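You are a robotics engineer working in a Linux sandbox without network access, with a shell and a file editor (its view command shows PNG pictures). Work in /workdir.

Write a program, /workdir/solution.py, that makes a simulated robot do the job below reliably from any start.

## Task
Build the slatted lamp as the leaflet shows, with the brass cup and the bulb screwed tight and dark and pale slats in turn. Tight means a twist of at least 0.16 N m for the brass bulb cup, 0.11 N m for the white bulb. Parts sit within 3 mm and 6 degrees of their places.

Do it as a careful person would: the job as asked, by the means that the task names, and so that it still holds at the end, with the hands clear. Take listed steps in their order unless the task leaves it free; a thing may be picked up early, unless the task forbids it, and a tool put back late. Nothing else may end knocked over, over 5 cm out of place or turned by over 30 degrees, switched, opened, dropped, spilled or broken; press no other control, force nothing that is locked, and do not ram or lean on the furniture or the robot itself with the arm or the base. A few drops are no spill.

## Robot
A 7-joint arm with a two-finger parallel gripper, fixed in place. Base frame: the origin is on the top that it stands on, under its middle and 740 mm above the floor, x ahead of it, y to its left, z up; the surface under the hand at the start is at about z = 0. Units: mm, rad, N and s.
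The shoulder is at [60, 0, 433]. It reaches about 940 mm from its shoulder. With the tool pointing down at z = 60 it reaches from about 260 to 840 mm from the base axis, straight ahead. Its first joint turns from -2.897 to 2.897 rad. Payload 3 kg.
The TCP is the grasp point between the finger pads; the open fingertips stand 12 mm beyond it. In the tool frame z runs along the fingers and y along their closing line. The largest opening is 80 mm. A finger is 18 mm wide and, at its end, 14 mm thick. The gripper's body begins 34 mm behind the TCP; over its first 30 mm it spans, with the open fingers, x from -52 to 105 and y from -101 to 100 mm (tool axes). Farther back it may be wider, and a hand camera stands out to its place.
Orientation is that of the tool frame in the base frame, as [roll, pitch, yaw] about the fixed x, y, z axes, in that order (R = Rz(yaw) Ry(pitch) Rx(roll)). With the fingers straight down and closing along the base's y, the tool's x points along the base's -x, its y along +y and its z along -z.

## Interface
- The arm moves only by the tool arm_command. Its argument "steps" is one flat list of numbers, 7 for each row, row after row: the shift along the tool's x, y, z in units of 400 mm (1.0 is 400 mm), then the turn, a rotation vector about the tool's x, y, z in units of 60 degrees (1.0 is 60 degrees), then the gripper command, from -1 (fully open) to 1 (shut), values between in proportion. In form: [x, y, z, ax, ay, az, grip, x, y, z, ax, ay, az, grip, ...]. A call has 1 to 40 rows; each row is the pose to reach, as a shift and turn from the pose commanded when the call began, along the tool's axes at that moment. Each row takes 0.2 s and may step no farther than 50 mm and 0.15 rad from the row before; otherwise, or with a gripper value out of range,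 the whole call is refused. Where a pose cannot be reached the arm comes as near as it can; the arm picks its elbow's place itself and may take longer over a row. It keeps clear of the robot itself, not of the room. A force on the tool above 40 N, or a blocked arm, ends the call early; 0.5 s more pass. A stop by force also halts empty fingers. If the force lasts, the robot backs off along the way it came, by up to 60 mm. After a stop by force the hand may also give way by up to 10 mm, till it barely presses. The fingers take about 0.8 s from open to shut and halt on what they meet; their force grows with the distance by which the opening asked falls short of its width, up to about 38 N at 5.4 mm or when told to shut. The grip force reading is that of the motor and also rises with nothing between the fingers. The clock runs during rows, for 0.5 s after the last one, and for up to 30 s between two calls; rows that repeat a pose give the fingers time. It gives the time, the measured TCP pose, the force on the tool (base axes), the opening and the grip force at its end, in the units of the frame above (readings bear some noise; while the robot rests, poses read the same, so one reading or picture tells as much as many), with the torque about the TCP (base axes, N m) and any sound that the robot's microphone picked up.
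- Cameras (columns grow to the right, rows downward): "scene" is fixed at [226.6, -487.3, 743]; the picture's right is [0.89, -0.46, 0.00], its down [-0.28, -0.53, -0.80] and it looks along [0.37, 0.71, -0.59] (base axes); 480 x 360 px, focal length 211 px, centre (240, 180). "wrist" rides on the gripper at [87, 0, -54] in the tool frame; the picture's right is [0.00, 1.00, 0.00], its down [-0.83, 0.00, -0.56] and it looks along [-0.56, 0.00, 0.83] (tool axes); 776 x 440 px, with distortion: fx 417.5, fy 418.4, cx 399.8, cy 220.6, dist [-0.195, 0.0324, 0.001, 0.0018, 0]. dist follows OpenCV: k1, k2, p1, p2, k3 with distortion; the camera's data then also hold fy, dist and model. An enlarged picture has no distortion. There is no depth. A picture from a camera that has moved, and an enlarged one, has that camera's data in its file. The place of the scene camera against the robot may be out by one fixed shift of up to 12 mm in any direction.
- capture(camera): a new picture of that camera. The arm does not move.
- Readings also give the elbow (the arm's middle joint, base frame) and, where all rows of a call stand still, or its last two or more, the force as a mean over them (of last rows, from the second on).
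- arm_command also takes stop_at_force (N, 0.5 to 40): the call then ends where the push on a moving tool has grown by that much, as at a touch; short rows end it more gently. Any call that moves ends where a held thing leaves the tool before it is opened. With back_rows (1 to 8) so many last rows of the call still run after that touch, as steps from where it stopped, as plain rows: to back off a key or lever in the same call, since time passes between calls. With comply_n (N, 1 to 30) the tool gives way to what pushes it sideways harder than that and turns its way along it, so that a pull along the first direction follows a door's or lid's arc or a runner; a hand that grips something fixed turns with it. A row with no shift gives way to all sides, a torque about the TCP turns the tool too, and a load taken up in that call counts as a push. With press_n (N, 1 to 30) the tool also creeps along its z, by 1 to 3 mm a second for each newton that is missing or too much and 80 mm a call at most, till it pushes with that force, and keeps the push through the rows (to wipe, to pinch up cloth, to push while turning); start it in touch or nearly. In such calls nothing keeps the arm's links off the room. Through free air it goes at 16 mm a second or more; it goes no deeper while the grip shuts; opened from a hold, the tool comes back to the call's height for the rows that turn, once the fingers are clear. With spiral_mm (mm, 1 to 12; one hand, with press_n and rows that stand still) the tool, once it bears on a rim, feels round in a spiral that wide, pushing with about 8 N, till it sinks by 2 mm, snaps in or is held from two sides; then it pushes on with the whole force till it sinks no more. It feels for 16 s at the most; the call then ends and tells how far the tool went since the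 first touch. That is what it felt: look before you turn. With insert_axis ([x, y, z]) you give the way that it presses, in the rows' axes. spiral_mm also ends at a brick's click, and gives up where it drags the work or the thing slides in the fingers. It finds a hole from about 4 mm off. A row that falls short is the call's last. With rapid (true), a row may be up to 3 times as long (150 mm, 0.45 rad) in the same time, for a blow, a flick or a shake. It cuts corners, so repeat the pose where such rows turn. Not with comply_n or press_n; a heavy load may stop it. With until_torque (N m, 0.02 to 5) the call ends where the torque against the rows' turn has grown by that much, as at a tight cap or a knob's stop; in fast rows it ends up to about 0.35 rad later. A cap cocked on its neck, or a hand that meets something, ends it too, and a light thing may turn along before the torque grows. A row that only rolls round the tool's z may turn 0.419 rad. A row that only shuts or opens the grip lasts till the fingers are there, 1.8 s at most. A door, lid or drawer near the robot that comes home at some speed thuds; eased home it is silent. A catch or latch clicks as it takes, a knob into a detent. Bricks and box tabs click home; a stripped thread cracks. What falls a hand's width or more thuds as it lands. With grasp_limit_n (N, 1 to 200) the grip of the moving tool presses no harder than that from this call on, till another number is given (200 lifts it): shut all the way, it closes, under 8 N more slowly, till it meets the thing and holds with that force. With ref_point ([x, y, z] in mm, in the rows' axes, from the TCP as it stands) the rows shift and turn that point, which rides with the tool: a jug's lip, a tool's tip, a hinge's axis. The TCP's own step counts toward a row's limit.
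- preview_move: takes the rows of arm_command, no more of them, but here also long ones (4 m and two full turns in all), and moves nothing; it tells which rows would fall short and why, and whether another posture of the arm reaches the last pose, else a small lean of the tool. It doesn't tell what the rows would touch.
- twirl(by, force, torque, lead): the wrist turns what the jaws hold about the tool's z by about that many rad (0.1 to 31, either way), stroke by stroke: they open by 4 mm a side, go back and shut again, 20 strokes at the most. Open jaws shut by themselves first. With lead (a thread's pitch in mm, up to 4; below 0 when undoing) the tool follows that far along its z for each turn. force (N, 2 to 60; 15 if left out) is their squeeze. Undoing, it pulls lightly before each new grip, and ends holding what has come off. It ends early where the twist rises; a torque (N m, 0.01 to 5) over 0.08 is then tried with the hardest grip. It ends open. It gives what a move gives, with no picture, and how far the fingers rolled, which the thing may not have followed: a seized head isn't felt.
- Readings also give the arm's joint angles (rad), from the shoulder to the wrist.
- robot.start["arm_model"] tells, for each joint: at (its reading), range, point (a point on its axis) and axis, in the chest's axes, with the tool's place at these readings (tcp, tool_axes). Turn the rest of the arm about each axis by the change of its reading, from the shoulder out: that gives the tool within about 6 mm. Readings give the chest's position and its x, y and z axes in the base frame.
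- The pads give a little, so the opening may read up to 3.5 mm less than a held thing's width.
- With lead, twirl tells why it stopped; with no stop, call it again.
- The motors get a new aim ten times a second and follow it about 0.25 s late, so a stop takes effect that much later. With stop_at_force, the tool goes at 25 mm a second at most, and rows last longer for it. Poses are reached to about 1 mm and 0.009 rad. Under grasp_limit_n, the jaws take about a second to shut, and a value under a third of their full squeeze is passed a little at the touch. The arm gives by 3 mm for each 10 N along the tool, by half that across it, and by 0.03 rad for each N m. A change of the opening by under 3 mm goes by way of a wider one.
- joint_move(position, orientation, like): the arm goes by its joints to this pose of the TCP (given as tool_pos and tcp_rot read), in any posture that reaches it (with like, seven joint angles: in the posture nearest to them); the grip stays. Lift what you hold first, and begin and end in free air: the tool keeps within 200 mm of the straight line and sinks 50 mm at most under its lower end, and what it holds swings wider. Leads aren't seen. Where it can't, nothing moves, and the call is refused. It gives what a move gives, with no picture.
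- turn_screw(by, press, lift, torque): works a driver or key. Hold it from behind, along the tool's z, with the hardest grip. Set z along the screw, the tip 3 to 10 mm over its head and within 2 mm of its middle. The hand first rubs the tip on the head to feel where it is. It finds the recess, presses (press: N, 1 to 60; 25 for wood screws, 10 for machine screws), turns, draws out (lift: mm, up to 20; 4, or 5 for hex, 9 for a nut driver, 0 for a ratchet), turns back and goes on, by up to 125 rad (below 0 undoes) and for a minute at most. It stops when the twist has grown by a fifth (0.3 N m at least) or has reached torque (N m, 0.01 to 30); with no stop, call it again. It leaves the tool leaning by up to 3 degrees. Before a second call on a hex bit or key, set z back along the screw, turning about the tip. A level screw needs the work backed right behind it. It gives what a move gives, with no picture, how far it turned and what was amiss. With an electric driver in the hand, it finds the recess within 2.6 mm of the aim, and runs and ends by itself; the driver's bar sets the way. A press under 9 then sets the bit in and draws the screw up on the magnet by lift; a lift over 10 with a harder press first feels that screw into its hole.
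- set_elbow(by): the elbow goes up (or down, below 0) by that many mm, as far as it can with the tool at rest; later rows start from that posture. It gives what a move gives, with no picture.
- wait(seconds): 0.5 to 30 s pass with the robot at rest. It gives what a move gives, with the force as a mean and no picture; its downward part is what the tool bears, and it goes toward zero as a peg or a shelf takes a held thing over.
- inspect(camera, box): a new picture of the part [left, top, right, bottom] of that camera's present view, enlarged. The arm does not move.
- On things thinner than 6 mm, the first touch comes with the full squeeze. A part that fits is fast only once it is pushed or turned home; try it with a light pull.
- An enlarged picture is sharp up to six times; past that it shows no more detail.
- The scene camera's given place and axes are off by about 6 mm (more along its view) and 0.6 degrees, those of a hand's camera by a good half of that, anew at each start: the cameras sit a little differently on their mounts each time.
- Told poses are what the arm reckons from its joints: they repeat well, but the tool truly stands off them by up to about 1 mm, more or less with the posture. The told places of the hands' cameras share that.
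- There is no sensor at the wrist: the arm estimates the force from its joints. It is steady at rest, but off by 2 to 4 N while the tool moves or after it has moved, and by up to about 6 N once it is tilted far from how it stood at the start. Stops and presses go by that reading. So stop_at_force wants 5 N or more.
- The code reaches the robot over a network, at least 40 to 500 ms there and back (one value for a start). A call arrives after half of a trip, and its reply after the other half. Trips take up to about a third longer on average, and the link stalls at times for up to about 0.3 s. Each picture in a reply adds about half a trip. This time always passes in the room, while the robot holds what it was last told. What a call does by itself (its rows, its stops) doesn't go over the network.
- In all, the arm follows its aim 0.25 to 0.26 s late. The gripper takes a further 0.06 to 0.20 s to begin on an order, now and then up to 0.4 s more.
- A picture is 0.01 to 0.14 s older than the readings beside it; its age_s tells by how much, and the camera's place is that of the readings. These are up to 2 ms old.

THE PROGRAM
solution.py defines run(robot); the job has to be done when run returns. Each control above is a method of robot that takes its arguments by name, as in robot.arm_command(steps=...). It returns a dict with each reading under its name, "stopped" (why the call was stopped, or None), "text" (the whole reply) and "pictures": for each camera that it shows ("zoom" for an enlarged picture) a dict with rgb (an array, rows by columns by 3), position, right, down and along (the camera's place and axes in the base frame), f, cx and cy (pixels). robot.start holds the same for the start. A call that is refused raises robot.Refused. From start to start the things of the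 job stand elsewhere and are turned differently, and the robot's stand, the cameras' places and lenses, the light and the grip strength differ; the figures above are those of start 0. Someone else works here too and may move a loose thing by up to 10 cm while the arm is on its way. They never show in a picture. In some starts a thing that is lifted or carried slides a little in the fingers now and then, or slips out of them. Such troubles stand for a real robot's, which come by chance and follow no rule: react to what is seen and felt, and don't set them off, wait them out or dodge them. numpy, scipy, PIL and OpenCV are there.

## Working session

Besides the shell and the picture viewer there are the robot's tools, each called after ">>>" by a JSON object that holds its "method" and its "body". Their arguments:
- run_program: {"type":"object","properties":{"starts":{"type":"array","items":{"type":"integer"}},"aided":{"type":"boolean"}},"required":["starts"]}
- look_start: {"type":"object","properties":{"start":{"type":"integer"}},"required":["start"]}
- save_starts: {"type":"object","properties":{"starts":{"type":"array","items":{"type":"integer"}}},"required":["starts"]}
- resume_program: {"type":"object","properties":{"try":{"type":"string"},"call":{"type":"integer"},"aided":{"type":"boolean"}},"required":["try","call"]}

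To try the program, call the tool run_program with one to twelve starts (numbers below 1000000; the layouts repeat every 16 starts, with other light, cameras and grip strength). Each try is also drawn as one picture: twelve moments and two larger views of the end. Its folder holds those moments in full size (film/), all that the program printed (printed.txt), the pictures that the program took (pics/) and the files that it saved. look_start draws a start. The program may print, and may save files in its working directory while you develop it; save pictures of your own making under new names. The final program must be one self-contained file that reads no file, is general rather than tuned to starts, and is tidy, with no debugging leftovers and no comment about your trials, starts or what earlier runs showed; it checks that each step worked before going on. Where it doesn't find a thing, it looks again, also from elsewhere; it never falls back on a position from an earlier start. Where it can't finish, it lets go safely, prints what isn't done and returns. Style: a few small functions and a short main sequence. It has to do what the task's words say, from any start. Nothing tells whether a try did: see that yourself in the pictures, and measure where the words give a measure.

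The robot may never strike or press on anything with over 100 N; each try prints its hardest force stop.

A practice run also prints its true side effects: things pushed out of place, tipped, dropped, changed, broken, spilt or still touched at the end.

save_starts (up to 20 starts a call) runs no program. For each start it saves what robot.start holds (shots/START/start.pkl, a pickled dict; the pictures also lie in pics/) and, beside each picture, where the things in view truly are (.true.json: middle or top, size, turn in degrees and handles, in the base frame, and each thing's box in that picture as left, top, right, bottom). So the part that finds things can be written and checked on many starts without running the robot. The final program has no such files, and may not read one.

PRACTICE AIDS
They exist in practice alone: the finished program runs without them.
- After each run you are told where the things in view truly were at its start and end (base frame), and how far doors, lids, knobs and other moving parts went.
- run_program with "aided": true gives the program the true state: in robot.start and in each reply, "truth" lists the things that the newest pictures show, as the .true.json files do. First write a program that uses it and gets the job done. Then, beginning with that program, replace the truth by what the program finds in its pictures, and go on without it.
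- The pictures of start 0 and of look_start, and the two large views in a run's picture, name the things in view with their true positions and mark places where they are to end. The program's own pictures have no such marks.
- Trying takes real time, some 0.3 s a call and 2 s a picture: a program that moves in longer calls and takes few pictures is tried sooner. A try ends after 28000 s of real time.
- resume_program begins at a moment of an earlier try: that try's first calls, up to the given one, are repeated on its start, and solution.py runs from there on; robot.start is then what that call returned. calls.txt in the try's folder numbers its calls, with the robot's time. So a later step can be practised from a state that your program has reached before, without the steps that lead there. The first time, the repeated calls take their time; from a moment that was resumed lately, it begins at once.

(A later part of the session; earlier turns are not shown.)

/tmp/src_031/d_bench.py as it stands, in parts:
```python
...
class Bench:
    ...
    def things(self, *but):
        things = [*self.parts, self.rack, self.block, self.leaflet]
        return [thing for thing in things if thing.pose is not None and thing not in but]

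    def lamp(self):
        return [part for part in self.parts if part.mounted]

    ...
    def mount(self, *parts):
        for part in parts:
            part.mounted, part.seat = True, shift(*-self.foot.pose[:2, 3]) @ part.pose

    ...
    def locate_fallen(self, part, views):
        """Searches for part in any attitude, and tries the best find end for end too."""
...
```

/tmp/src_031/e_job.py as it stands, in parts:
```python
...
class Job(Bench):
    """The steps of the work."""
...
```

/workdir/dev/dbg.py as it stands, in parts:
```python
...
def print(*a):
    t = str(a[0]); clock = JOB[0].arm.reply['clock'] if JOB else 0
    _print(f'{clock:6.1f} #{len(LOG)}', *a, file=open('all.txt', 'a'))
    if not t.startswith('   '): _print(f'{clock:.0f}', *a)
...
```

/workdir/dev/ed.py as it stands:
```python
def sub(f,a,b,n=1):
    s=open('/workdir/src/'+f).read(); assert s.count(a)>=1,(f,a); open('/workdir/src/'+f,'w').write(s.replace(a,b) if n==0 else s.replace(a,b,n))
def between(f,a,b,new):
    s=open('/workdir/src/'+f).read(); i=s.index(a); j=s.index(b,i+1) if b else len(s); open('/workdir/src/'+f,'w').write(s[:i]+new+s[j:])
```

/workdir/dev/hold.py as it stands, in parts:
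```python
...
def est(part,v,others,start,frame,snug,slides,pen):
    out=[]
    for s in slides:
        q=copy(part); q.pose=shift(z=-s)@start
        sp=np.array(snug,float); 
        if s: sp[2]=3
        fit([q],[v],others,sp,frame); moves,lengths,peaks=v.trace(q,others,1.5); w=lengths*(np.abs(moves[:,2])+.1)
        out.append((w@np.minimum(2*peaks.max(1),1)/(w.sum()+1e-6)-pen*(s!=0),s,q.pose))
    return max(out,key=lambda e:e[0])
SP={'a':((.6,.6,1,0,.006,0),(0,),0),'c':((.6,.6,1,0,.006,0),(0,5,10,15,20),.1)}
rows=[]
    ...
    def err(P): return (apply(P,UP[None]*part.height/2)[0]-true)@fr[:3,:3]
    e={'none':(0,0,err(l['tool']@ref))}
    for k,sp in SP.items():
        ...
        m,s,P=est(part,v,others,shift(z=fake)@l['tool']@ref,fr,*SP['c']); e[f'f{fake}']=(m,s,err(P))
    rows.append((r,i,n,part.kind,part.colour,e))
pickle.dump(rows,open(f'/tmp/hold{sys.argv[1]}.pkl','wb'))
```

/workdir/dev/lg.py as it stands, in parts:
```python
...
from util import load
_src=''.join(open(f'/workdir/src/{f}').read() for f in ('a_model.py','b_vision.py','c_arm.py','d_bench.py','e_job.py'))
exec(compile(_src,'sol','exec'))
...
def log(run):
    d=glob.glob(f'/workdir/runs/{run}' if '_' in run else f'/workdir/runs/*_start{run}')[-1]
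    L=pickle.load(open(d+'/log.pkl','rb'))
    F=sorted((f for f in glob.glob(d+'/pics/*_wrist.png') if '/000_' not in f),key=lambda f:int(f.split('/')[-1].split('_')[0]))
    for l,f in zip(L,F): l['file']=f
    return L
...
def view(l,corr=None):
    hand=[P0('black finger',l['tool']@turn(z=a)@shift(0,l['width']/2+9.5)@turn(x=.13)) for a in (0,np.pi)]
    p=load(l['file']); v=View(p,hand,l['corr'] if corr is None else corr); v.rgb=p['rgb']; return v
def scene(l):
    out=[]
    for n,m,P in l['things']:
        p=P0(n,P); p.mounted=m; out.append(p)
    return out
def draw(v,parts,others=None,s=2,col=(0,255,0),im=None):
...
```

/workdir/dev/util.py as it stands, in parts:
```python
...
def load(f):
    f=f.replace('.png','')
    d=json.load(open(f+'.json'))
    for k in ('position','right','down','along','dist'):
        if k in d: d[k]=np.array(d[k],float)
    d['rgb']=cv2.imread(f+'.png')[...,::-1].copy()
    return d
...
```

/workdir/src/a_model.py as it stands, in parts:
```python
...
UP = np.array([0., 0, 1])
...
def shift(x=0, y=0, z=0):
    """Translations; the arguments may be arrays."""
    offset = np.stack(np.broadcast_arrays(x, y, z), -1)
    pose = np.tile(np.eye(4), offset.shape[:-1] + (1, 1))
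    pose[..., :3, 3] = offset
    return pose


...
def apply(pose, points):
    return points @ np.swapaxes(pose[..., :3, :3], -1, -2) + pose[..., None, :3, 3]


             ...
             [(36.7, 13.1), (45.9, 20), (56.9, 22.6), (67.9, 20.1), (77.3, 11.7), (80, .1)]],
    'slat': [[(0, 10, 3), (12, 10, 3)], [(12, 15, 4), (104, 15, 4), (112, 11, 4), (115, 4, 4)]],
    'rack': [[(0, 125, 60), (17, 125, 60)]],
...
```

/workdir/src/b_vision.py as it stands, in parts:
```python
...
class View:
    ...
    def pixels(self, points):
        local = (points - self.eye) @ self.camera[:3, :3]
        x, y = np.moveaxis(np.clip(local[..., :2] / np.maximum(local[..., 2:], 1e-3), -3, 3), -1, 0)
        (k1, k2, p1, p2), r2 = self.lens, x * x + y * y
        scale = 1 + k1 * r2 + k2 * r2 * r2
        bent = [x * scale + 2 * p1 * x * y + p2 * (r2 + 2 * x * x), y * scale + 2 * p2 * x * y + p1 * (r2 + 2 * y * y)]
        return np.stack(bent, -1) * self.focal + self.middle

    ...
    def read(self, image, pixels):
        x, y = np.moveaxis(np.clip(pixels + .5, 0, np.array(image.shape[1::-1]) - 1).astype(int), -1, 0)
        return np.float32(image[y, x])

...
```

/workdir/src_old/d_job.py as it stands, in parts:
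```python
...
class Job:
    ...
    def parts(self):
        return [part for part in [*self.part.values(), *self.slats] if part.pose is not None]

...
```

View /tmp/a.png

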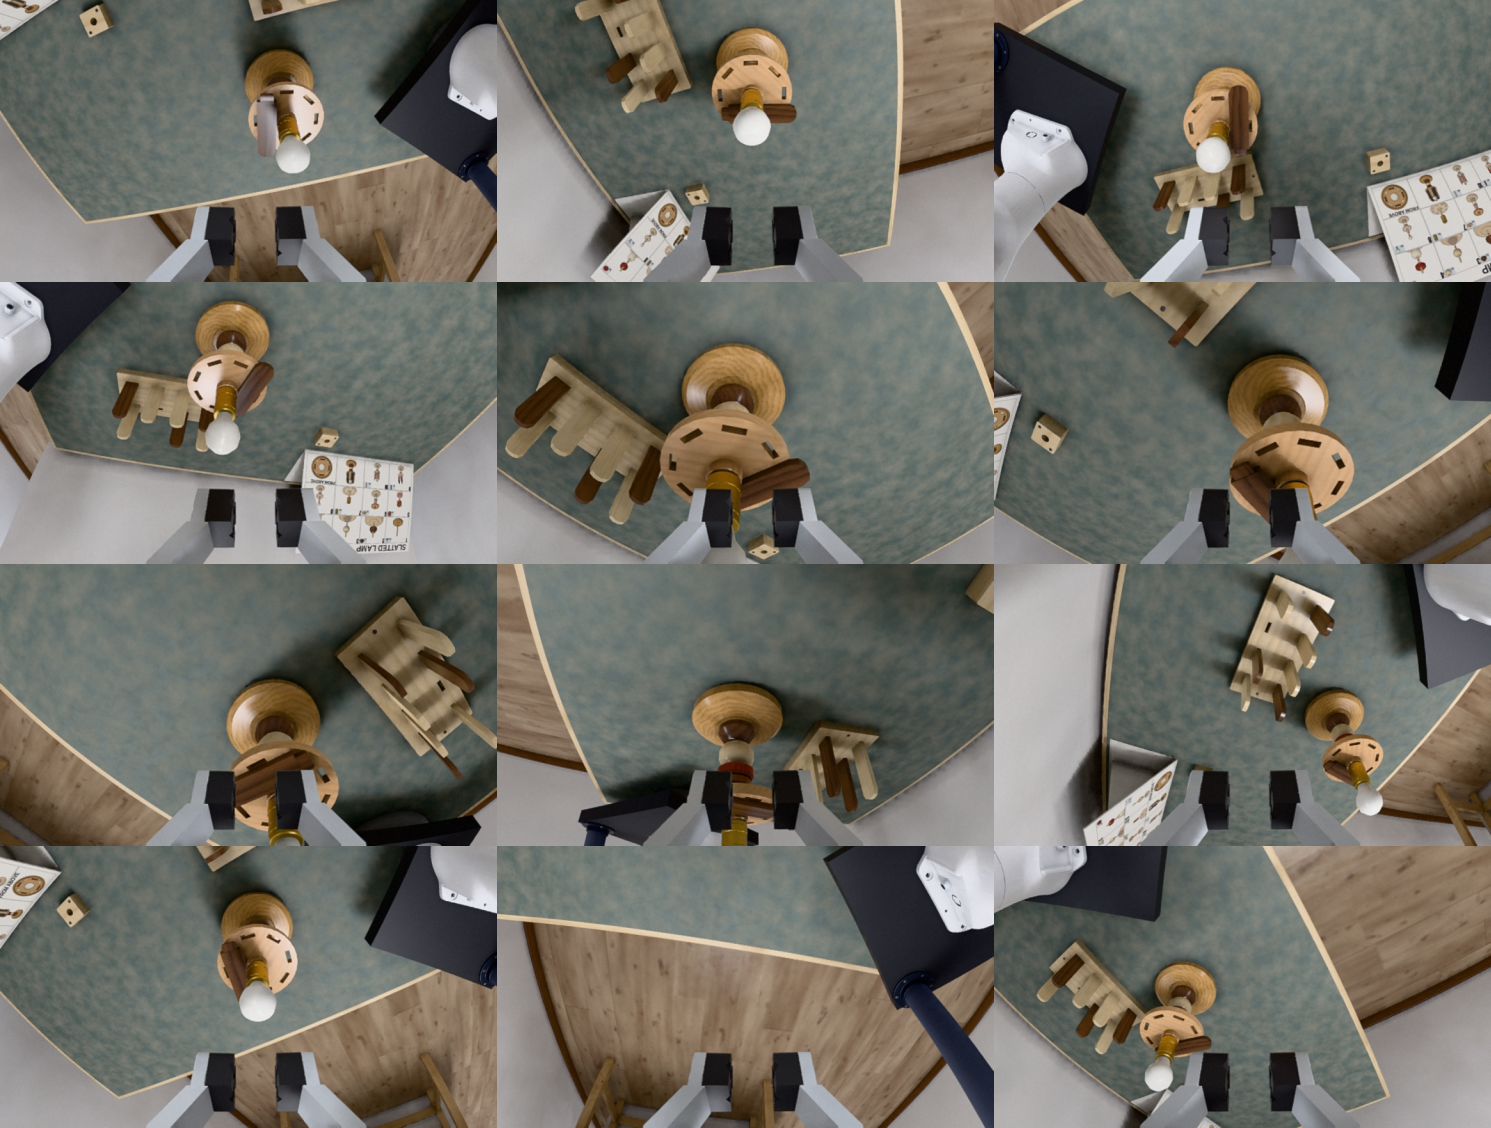

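```bash
cd /workdir && cat > /tmp/t2.py <<'EOF'
exec(open('/workdir/dev/lg.py').read())
class R:
    start=pickle.load(open('/workdir/shots/0/start.pkl','rb'))
def bench(l):
    b=Job(R)
    for p,(n,m,P) in zip([*b.parts,b.rack,b.block,b.leaflet],l['things']): p.pose,p.mounted,p.done=P,m,m
    b.mount(*b.lamp()); return b
L=log('208'); b=bench(L[68]); part=b.parts[9]; print(part.pose[:3,3],part.mounted)
V=[view(l) for l in L[64:68]]
t=time.time(); print(b.locate_fallen(part,V),part.centre,time.time()-t)
ims=[]
for v in V:
    im=draw(v,[part],b.things(),s=6); x,y=(v.pixels(apply(part.pose,UP[None]*25)[0])*6).astype(int); ims.append(im[y-220:y+220,x-220:x+220])
cv2.imwrite('/tmp/a.png',np.hstack(ims))
EOF
python3 /tmp/t2.py
```

```text
[375.74 297.93   0.  ] False
   locate walnut slat 0.141 (array([385.11, 247.15, 165.73]), 91)
   locate walnut slat 0.05 (array([327.04, 346.99, 164.23]), 89)
0.14138871436309985 [356.24 296.87 165.05] 2.262162685394287
```

View /tmp/a.png

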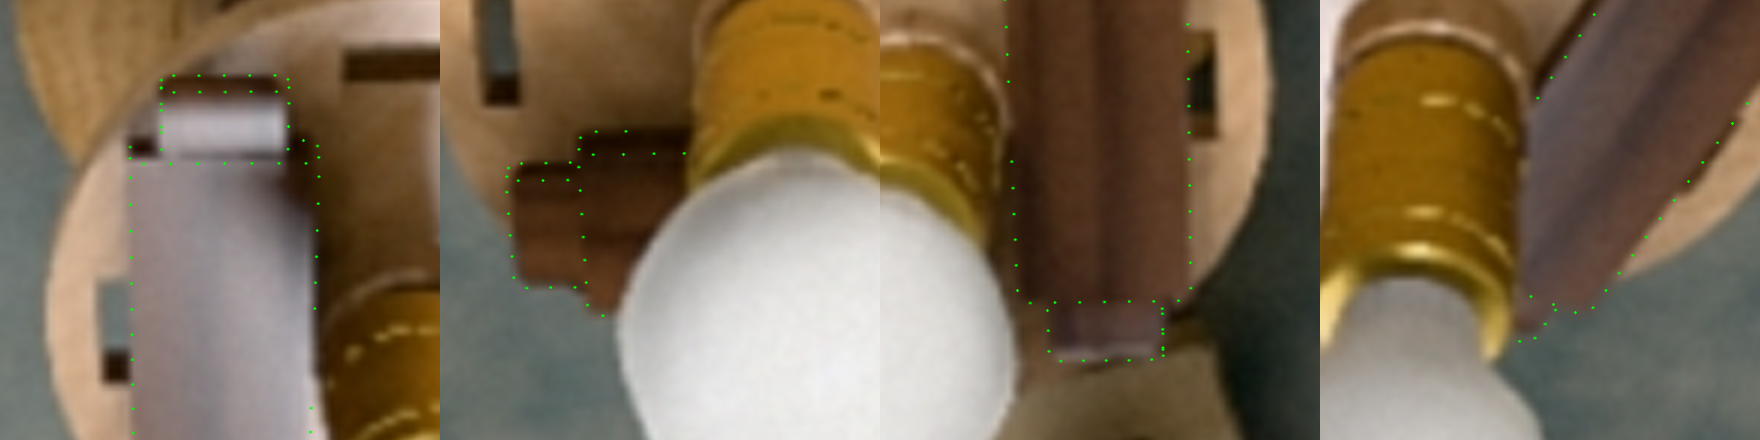

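```bash
cd /workdir && python3 - <<'EOF'
exec(open('/workdir/dev/ed.py').read())
sub('a_model.py',"'slat': [[(0, 10, 3), (12, 10, 3)]","'slat': [[(0, 8.7, 2), (2, 10, 3), (12, 10, 3)]")
s=open('dev/hold.py').read()
s=s.replace("w=lengths*(np.abs(moves[:,2])+.1)","w=lengths*(np.abs(moves[:,2])+.03)")
s=s.replace("    return max(out,key=lambda e:e[0])","    return out")
s=s.replace("""SP={'a':((.6,.6,1,0,.006,0),(0,),0),'c':((.6,.6,1,0,.006,0),(0,5,10,15,20),.1)}""","""SP=((.8,.6,1,0,.008,0),(0,5,10,15,20),0)""")
i=s.index("    e={'none'"); j=s.index("    rows.append")
s=s[:i]+"""    e={'none':err(l['tool']@ref)}
    for fake in (0,4,9,16): e[fake]=[(m,s,err(P)) for m,s,P in est(part,v,others,shift(z=fake)@l['tool']@ref,fr,*SP)]
"""+s[j:]
open('dev/hold.py','w').write(s)
EOF
cat > dev/hold2.py <<'EOF'
import pickle,numpy as np,sys
np.set_printoptions(precision=2,suppress=True,linewidth=200)
rows=pickle.load(open('/tmp/hold0.pkl','rb'))+pickle.load(open('/tmp/hold1.pkl','rb'))
RULES={'null':lambda o:o[0],'pen.1':lambda o:max(o,key=lambda e:e[0]-.1*(e[1]>0)),'pen.2':lambda o:max(o,key=lambda e:e[0]-.2*(e[1]>0)),'lin':lambda o:max(o,key=lambda e:e[0]-.12*(e[1]>0)-.005*e[1])}
for grp,f in (('round',lambda r:r[3]!='slat'),('slat',lambda r:r[3]=='slat')):
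  for n in (1,2):
    R=[r for r in rows if f(r) and r[2]==n and abs(r[5]['none'][2])<3]; print(grp,n,len(R))
    for fake in (0,4,9,16):
      print(' fake',fake,'null match',np.percentile([r[5][fake][0][0] for r in R],[0,10,50,90,100]))
      for k,rule in RULES.items():
        if k=='null' and fake: continue
        E=np.array([rule(r[5][fake])[2] for r in R]); print(f'    {k:6}','mean',E.mean(0),'rms',np.sqrt((E**2).mean(0)),'x>1.5:',(abs(E[:,0])>1.5).sum(),'z>4:',(abs(E[:,2])>4.5).sum())
for r in rows:
    if abs(r[5]['none'][2])>=3: print(r[:5],[(round(float(m),2),s,e.round(1).tolist()) for m,s,e in r[5][0]])
EOF
time (OMP_NUM_THREADS=1 python3 dev/hold.py 0 204 208 209 211 212 & OMP_NUM_THREADS=1 python3 dev/hold.py 1 213 216 218 219 222; wait); python3 dev/hold2.py
```

```text
round 1 45
 fake 0 null match [0.76 0.88 0.95 1.   1.  ]
    null   mean [-0.18  0.09  0.12] rms [0.57 0.52 0.35] x>1.5: 0 z>4: 0
    pen.1  mean [-0.18  0.09  0.12] rms [0.57 0.52 0.35] x>1.5: 0 z>4: 0
    pen.2  mean [-0.18  0.09  0.12] rms [0.57 0.52 0.35] x>1.5: 0 z>4: 0
    lin    mean [-0.18  0.09  0.12] rms [0.57 0.52 0.35] x>1.5: 0 z>4: 0
 fake 4 null match [0.17 0.79 0.94 0.99 1.  ]
    pen.1  mean [-0.54  0.09  0.47] rms [0.79 0.52 0.69] x>1.5: 1 z>4: 0
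    pen.2  mean [-0.56  0.09  0.48] rms [0.79 0.52 0.68] x>1.5: 1 z>4: 0
    lin    mean [-0.56  0.09  0.48] rms [0.79 0.52 0.68] x>1.5: 1 z>4: 0
 fake 9 null match [0.1  0.18 0.57 0.87 0.99]
    pen.1  mean [-0.21  0.09  1.28] rms [0.57 0.52 3.29] x>1.5: 0 z>4: 6
    pen.2  mean [-0.25  0.08  2.97] rms [0.67 0.52 5.11] x>1.5: 2 z>4: 15
    lin    mean [-0.29  0.09  2.07] rms [0.61 0.52 4.2 ] x>1.5: 0 z>4: 10
 fake 16 null match [0.06 0.13 0.25 0.76 1.  ]
    pen.1  mean [-0.17  0.09  1.62] rms [0.56 0.51 5.17] x>1.5: 0 z>4: 4
    pen.2  mean [-0.17  0.09  2.32] rms [0.55 0.52 6.21] x>1.5: 0 z>4: 6
    lin    mean [-0.19  0.08  2.  ] rms [0.57 0.52 5.71] x>1.5: 1 z>4: 5
round 2 45
 fake 0 null match [0.79 0.88 0.95 1.   1.  ]
    null   mean [-0.09  0.02  0.01] rms [0.47 0.43 0.35] x>1.5: 0 z>4: 0
    pen.1  mean [-0.09  0.02  0.01] rms [0.47 0.43 0.35] x>1.5: 0 z>4: 0
    pen.2  mean [-0.09  0.02  0.01] rms [0.47 0.43 0.35] x>1.5: 0 z>4: 0
    lin    mean [-0.09  0.02  0.01] rms [0.47 0.43 0.35] x>1.5: 0 z>4: 0
 fake 4 null match [0.19 0.84 0.93 0.99 1.  ]
    pen.1  mean [-0.42  0.01  0.31] rms [0.69 0.43 0.58] x>1.5: 2 z>4: 0
    pen.2  mean [-0.42  0.01  0.48] rms [0.69 0.43 1.23] x>1.5: 2 z>4: 1
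    lin    mean [-0.42  0.01  0.48] rms [0.69 0.43 1.22] x>1.5: 2 z>4: 1
 fake 9 null match [0.14 0.2  0.64 0.87 0.99]
    pen.1  mean [-0.1   0.02  0.97] rms [0.53 0.43 3.05] x>1.5: 1 z>4: 5
    pen.2  mean [-0.15  0.02  2.61] rms [0.56 0.43 4.75] x>1.5: 1 z>4: 14
    lin    mean [-0.17  0.02  1.93] rms [0.56 0.44 4.16] x>1.5: 1 z>4: 10
 fake 16 null match [0.09 0.12 0.26 0.79 1.  ]
    pen.1  mean [-0.07  0.02  1.49] rms [0.52 0.43 5.18] x>1.5: 0 z>4: 4
    pen.2  mean [-0.03  0.05  3.03] rms [0.52 0.47 7.29] x>1.5: 0 z>4: 8
    lin    mean [-0.08  0.02  2.68] rms [0.52 0.45 6.8 ] x>1.5: 0 z>4: 7
slat 1 64
 fake 0 null match [0.96 0.98 1.   1.   1.  ]
    null   mean [-0.51  0.13  0.48] rms [0.74 0.46 0.74] x>1.5: 0 z>4: 0
    pen.1  mean [-0.51  0.13  0.48] rms [0.74 0.46 0.74] x>1.5: 0 z>4: 0
    pen.2  mean [-0.51  0.13  0.48] rms [0.74 0.46 0.74] x>1.5: 0 z>4: 0
    lin    mean [-0.51  0.13  0.48] rms [0.74 0.46 0.74] x>1.5: 0 z>4: 0
 fake 4 null match [0.33 0.68 1.   1.   1.  ]
    pen.1  mean [-1.44  0.12  3.18] rms [1.72 0.46 3.65] x>1.5: 36 z>4: 6
    pen.2  mean [-1.46  0.12  3.23] rms [1.73 0.46 3.67] x>1.5: 37 z>4: 6
    lin    mean [-1.51  0.12  3.35] rms [1.72 0.46 3.62] x>1.5: 36 z>4: 5
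 fake 9 null match [0.27 0.35 0.51 0.82 0.99]
    pen.1  mean [-0.78  0.12  1.25] rms [1.33 0.46 3.07] x>1.5: 19 z>4: 6
    pen.2  mean [-0.81  0.12  1.5 ] rms [1.36 0.46 3.52] x>1.5: 20 z>4: 9
    lin    mean [-1.19  0.12  2.51] rms [1.46 0.46 3.24] x>1.5: 26 z>4: 6
 fake 16 null match [0.21 0.27 0.4  0.6  0.73]
    pen.1  mean [-0.83  0.12  1.34] rms [1.27 0.46 2.74] x>1.5: 14 z>4: 8
    pen.2  mean [-0.83  0.12  1.34] rms [1.27 0.46 2.74] x>1.5: 14 z>4: 8
    lin    mean [-1.2   0.12  2.46] rms [1.47 0.46 3.23] x>1.5: 26 z>4: 11
slat 2 64
 fake 0 null match [0.31 0.88 0.99 1.   1.  ]
    null   mean [-0.53  0.03  0.46] rms [0.74 0.42 0.72] x>1.5: 1 z>4: 0
    pen.1  mean [-0.53  0.03  0.03] rms [0.78 0.42 1.93] x>1.5: 2 z>4: 2
    pen.2  mean [-0.52  0.03  0.23] rms [0.75 0.42 1.68] x>1.5: 1 z>4: 1
    lin    mean [-0.52  0.03  0.21] rms [0.74 0.42 1.68] x>1.5: 1 z>4: 1
 fake 4 null match [0.25 0.57 0.98 1.   1.  ]
    pen.1  mean [-1.24  0.01  2.08] rms [1.56 0.43 4.18] x>1.5: 28 z>4: 8
    pen.2  mean [-1.25  0.02  2.28] rms [1.56 0.43 4.11] x>1.5: 28 z>4: 8
    lin    mean [-1.28  0.02  2.53] rms [1.57 0.42 3.75] x>1.5: 29 z>4: 7
 fake 9 null match [0.21 0.37 0.51 0.77 0.9 ]
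    pen.1  mean [-0.6   0.02 -0.09] rms [1.04 0.42 3.71] x>1.5: 7 z>4: 7
    pen.2  mean [-0.66  0.02  0.31] rms [1.1  0.42 4.15] x>1.5: 9 z>4: 10
    lin    mean [-1.04  0.02  1.63] rms [1.29 0.42 3.26] x>1.5: 17 z>4: 5
 fake 16 null match [0.19 0.28 0.45 0.67 0.86]
    pen.1  mean [-0.82  0.02  1.3 ] rms [1.15 0.42 3.03] x>1.5: 14 z>4: 4
    pen.2  mean [-0.83  0.02  1.94] rms [1.15 0.42 4.53] x>1.5: 13 z>4: 7
    lin    mean [-1.24  0.01  3.26] rms [1.47 0.43 4.66] x>1.5: 27 z>4: 12
('208', 59, 1, 'slat', 'walnut') [(0.52, 0, [0.2, -0.5, 17.6]), (0.58, 5, [-0.1, -0.5, 14.6]), (0.96, 10, [-0.8, -0.5, 0.2]), (0.98, 15, [-0.8, -0.5, 0.1]), (0.98, 20, [-0.6, -0.5, -0.1])]
('208', 60, 2, 'slat', 'walnut') [(0.17, 0, [2.3, -2.2, 13.6]), (0.74, 5, [1.3, -2.2, 6.3]), (0.77, 10, [1.6, -2.2, 3.7]), (0.75, 15, [0.1, -2.0, -1.5]), (0.78, 20, [1.0, -2.2, -5.3])]
real	0m57.608s
user	1m36.951s
sys	0m0.395s
```

```bash
cd /workdir && for s in 204 208 209 211 212 213 216 218 219 222; do echo $s $(grep " pick " runs/031_start$s/all.txt | awk -F'[][]' '{split($2,a," "); printf "%s/%s ", a[2], a[3]}'); done; grep -c set_elbow runs/031*/calls.txt | tr '\n' ' '; grep -v "^ *[0-9.]* #[0-9]*    \(hand\|lamp\|base\|seat\|lower\|locate\)" runs/031_start218/all.txt | cut -c1-200 | sed -n 1,70p
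```

```text
204 0.5/-0.2 0.7/0.1 0.7/-0. 0.9/-0.2 0.8/-0.1 0.7/-0.4 0.9/-0.4 0.7/-0.2 1.1/-0.1 0.9/-0.1 1.3/-0.1 1.4/-0. 1./0.1 1./0.2 1.3/0.1 1.6/0.
208 1.5/0. 0.9/-0. 1.1/0.3 0.9/0.2 1.7/0.2 0.7/0.1 0.8/-0.3 0.9/0.1 0.3/0.
209 0.7/0. 0.9/0. 1./0.1 1.5/0.1 1.4/0.2 0.8/0. 0.6/0.1 0.4/0.3 0.4/0.2 0.3/-0.4 -0.4/2.4 0.6/0.8 0.3/-0.3 -0.7/2.2 0.2/0.
211 0.8/0. 0.9/-0.3 0.8/0.4 0.8/0.4 0.8/-0.1 1.3/-0.2 0.8/-0.1 0.5/-0.1 0.3/0.2 0.3/0.3 0.3/-0.4 0.3/-0.4 0.3/0.1 0.3/0.1 0.2/-0.4 0.3/0.6
212 0.7/-0.1 0.7/0.1 0.7/0.2 0.9/-0.1 0.7/0.2 0.7/0.1 0.7/-0.1 0.9/-0.1 1./0.1 1.2/0.1 1.4/0.1 0.9/0.4 0.9/0.2 1.1/0.2 0.9/0.2 1.3/0.1
213 0.9/-0.2 0.9/-0.2 -0.8/-2.7 -1.4/-2.4 -1.7/-2.4 -0.8/-2.6 -1./-2.5 -0.5/-2.7 -0.5/-2.6 -0.4/-2.7 0.4/-0.1 0.4/-0. 0.4/-0.1 0.3/0. 0.3/0.1
216 0.1/-0.3 1./-0. 0.8/-0.1 1.1/0.1 1.4/-0.1 1.4/0. 1.4/0.1 0.6/-0. 0.4/-0. 0.4/-0. 0.3/0. -1.1/2.1 0.4/-0. 0.3/0. 0.3/0.2 0.3/-0.4
218 1.1/-0.1 0.8/-0.1 0.7/0. 0.8/-0. 1.5/0.1 0.8/-0.1 0.7/-0.1 0.3/-0.1 0.3/-0.1 -0.9/2.1 0.3/-0.4 -0.4/2.5 0.3/-0. 0.2/-0. 0.2/-0. 0.2/0.2
219 1.1/-0.4 1./-0.2 0.8/0.4 0.8/-0.2 1.3/-0.5 1.4/-0.3 0.9/-0.3 0.4/-0.1 0.4/-0.1 0.4/-0. 0.3/0.1 0.4/-0.1 0.4/-0.1 0.3/0. 0.3/0.1
222 1./-0.5 1.1/0. 0.9/-0.1 0.9/-0.1 0.9/0. 1.4/-0. 0.7/0.3 0.7/-0.1 0.4/-0.1 0.4/-0.1 0.4/-0.2 0.3/-0.7 0.3/-0.3 0.4/-0.2 0.4/-0.2 0.3/0.1 0.3/0.1
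runs/031_start201/calls.txt:9 runs/031_start204/calls.txt:7 runs/031_start208/calls.txt:135 runs/031_start209/calls.txt:8 runs/031_start211/calls.txt:6 runs/031_start212/calls.txt:5 runs/031_start213/calls.txt:21 runs/031_start216/calls.txt:7 runs/031_start218/calls.txt:10 runs/031_start219/calls.txt:6 runs/031_start222/calls.txt:8 runs/031_start223/calls.txt:6   45.6 #9    darkness [ 0.7 -0.7 -0.4  0.8 -0.8  0.8  0.8 -0.8]
 100.8 #13    calib [-0.  -3.8  0.6] [ 5.5 28.4  5.6] (59, np.float64(0.5923959537657029))
 135.2 #14    look walnut cone 0.97 [ 0.4 -0.2  0.2]
 140.7 #14    pick walnut cone True reach 697 tilt 0 w 52.5 36.9 q [ 1.5  1.1 -0.1  1.4  0.1  0.6 -0.7]
 155.5 #16    stop None thud False [48.4, 367.1, 158.5] tilt 0 [0.3, 1.0, 3.7] [1.665, 0.169, -0.047, 2.806, 0.063, 0.168, -0.798]
 172.9 #18    look maple ball 0.97 [-0.5 -0.2  0.3]
 178.3 #18    pick maple ball True reach 497 tilt 1 w 48.1 37.5 q [ 1.1  0.8 -0.1  2.2  0.3  0.1  0.5]
 205.1 #22    look red disc 0.95 [ 0.3 -0.6  0. ]
 210.5 #22    pick red disc True reach 437 tilt 0 w 47.6 36.6 q [ 1.2  0.7  0.   2.4  0.1 -0.  -0.8]
 240.1 #26    look cherry spool 0.93 [-0.5 -0.1  0.2]
 245.7 #26    pick cherry spool True reach 491 tilt 0 w 39.3 37.1 q [ 1.3  0.8 -0.   2.3  0.1  0.1  0.8]
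 275.9 #30    look birch hub 0.98 [-0.1 -0.1  0.1]
 280.9 #30    pick birch hub True reach 824 tilt 24 w 30.1 37.2 q [ 1.4  1.5  0.1  0.9 -0.2  0.4  0.1]
 295.3 #32    stop stopped in row 2: touch; the commanded pose now lies on the row's line None False [46.7, 369.5, 201.4] tilt 24 [3.7, -0.8, 0.5] 
 297.7 #33    stop stopped in row 1: touch; the commanded pose now lies on the row's line None False [46.8, 369.1, 178.3] tilt 24 [1.7, 0.7, 1.9] 
 318.3 #35    look brass cup 0.93 [ 0.   0.2 -0.2]
 323.4 #35    pick brass cup True reach 534 tilt 1 w 29.4 37.5 q [ 1.1  0.8 -0.1  2.1  0.4  0.2  0.6]
 409.4 #38    twirl None 17.977 None [45.9, 369.0, 205.3]
 481.1 #38    twirl the twist at the wrist rose to the torque asked for 12.584 None [41.7, 365.4, 205.2]
 482.1 #39 the oak foot is not where it was
 601.1 #54    twirl the twist at the wrist rose to the torque asked for 0.0 None [35.4, 365.7, 206.0]
 611.6 #56    look white bulb 0.88 [-0.2  0.1  0.1]
 617.2 #56    pick white bulb True reach 550 tilt 0 w 43.0 36.8 q [ 1.7  0.7 -0.1  2.1  0.3  0.3  0.6]
 631.7 #58    stop stopped in row 1: touch; the commanded pose now lies on the row's line None False [35.0, 363.8, 266.4] tilt 1 [4.3, 2.8, 4.2] 
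 710.0 #59    twirl None 17.977 None [35.5, 364.8, 255.1]
 733.7 #59    twirl the twist at the wrist rose to the torque asked for 0.593 None [35.4, 364.9, 255.5]
 743.0 #61    look walnut slat 1.0 [-0.1 -1.2 -0. ]
 747.9 #61    pick walnut slat True reach 296 tilt 0 w 7.5 37.4 q [ 1.1  0.3 -0.1  3.  -0.2 -0.1 -0.3]
 758.1 #63    stop stopped in row 1: touch; the commanded pose now lies on the row's line None False [84.6, 365.6, 265.7] tilt 0 [3.0, 1.3, 4.0] 
 760.0 #64    stop stopped in row 1: touch; the commanded pose now lies on the row's line None False [84.2, 365.3, 255.5] tilt 0 [2.7, -1.5, 3.8] 
 770.6 #66    look walnut slat 1.0 [-0.1 -1.1 -0. ]
 775.4 #66    pick walnut slat True reach 292 tilt 1 w 7.6 37.1 q [ 0.8  0.3 -0.1  3.  -0.2 -0.1 -0.7]
 790.3 #68    stop stopped in row 1: touch; the commanded pose now lies on the row's line None False [35.1, 412.6, 255.4] tilt 0 [3.8, 0.4, 3.6] 
 805.0 #70    look walnut slat 1.0 [ 0.2 -0.9 -0. ]
 809.9 #70    pick walnut slat True reach 256 tilt 8 w 7.5 37.2 q [-0.9 -0.9  2.1  2.9  1.7  0.7 -1.9]
 811.0 #70 there is no way to bring the walnut slat to its place
 831.7 #72    stop stopped in row 1: touch; the commanded pose now lies on the row's line None False [-12.4, 360.8, 256.8] tilt 8 [3.3, 2.4, 4.9] 
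 846.5 #74    look walnut slat 0.96 [ 0.8  0.1 -0.5]
 851.4 #74    pick walnut slat True reach 167 tilt 40 w 29.1 36.7 q [ 0.9  0.3 -0.4  2.9  0.6  0.7 -3.3]
 857.8 #75    stop stopped in row 1: touch; the commanded pose now lies on the row's line None False [275.5, 139.7, 113.8] tilt 40 [5.3, 2.4, 4.6] 
 871.7 #76    look walnut slat 0.99 [-0.6 -2.1 -0. ]
 871.7 #77    look walnut slat 0.99 [ 0.  -0.1 -0. ]
 876.9 #77    pick walnut slat True reach 255 tilt 8 w 7.6 36.6 q [-1.4 -0.4  2.5  2.9  1.4  0.2 -1.9]
 878.3 #77 there is no way to bring the walnut slat to its place
 897.4 #79    stop stopped in row 1: touch; the commanded pose now lies on the row's line None False [38.3, 316.8, 257.2] tilt 8 [1.9, 3.0, 6.6] 
 911.8 #81    look maple slat 0.98 [-0.2 -0.8 -0. ]
 916.6 #81    pick maple slat True reach 336 tilt 0 w 7.6 36.9 q [ 0.9  0.3 -0.   2.8 -0.2 -0.  -0.6]
 929.6 #83    stop stopped in row 1: touch; the commanded pose now lies on the row's line None False [68.9, 398.9, 256.1] tilt 0 [3.4, 1.8, 3.9] 
 953.9 #85    look maple slat 0.85 [-0.3 -1.  -0. ]
 958.9 #85    pick maple slat True reach 230 tilt 24 w 7.6 36.6 q [ 0.4  0.2 -0.   2.9 -1.2  0.4  0. ]
 976.0 #87    stop stopped in row 1: touch; the commanded pose now lies on the row's line None False [3.9, 329.1, 258.5] tilt 24 [1.7, 0.6, 7.2] 
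 986.1 #89    look maple slat 0.93 [-0.4 -0.9 -0. ]
 991.2 #89    pick maple slat True reach 246 tilt 16 w 7.6 37.3 q [ 0.9  0.2 -0.   2.9 -0.7  0.3  0. ]
1003.7 #91    stop stopped in row 1: touch; the commanded pose now lies on the row's line None False [70.1, 331.0, 267.0] tilt 16 [1.9, 0.5, 2.7] 
1005.6 #92    stop stopped in row 1: touch; the commanded pose now lies on the row's line None False [70.3, 330.8, 257.4] tilt 16 [2.0, 1.8, 1.8] 
1014.4 #94    look maple slat 0.94 [-0.3 -1.4 -0. ]
1019.3 #94    pick maple slat True reach 200 tilt 32 w 7.6 36.7 q [ 0.7  0.2  0.2  2.9 -0.8  0.6  0.1]
1030.1 #96 slid maple slat 0.64 [ 1.8 -0.3 -1.9] [ 0.9 -0.8 -0. ]
1039.2 #97 The lamp is built.
```

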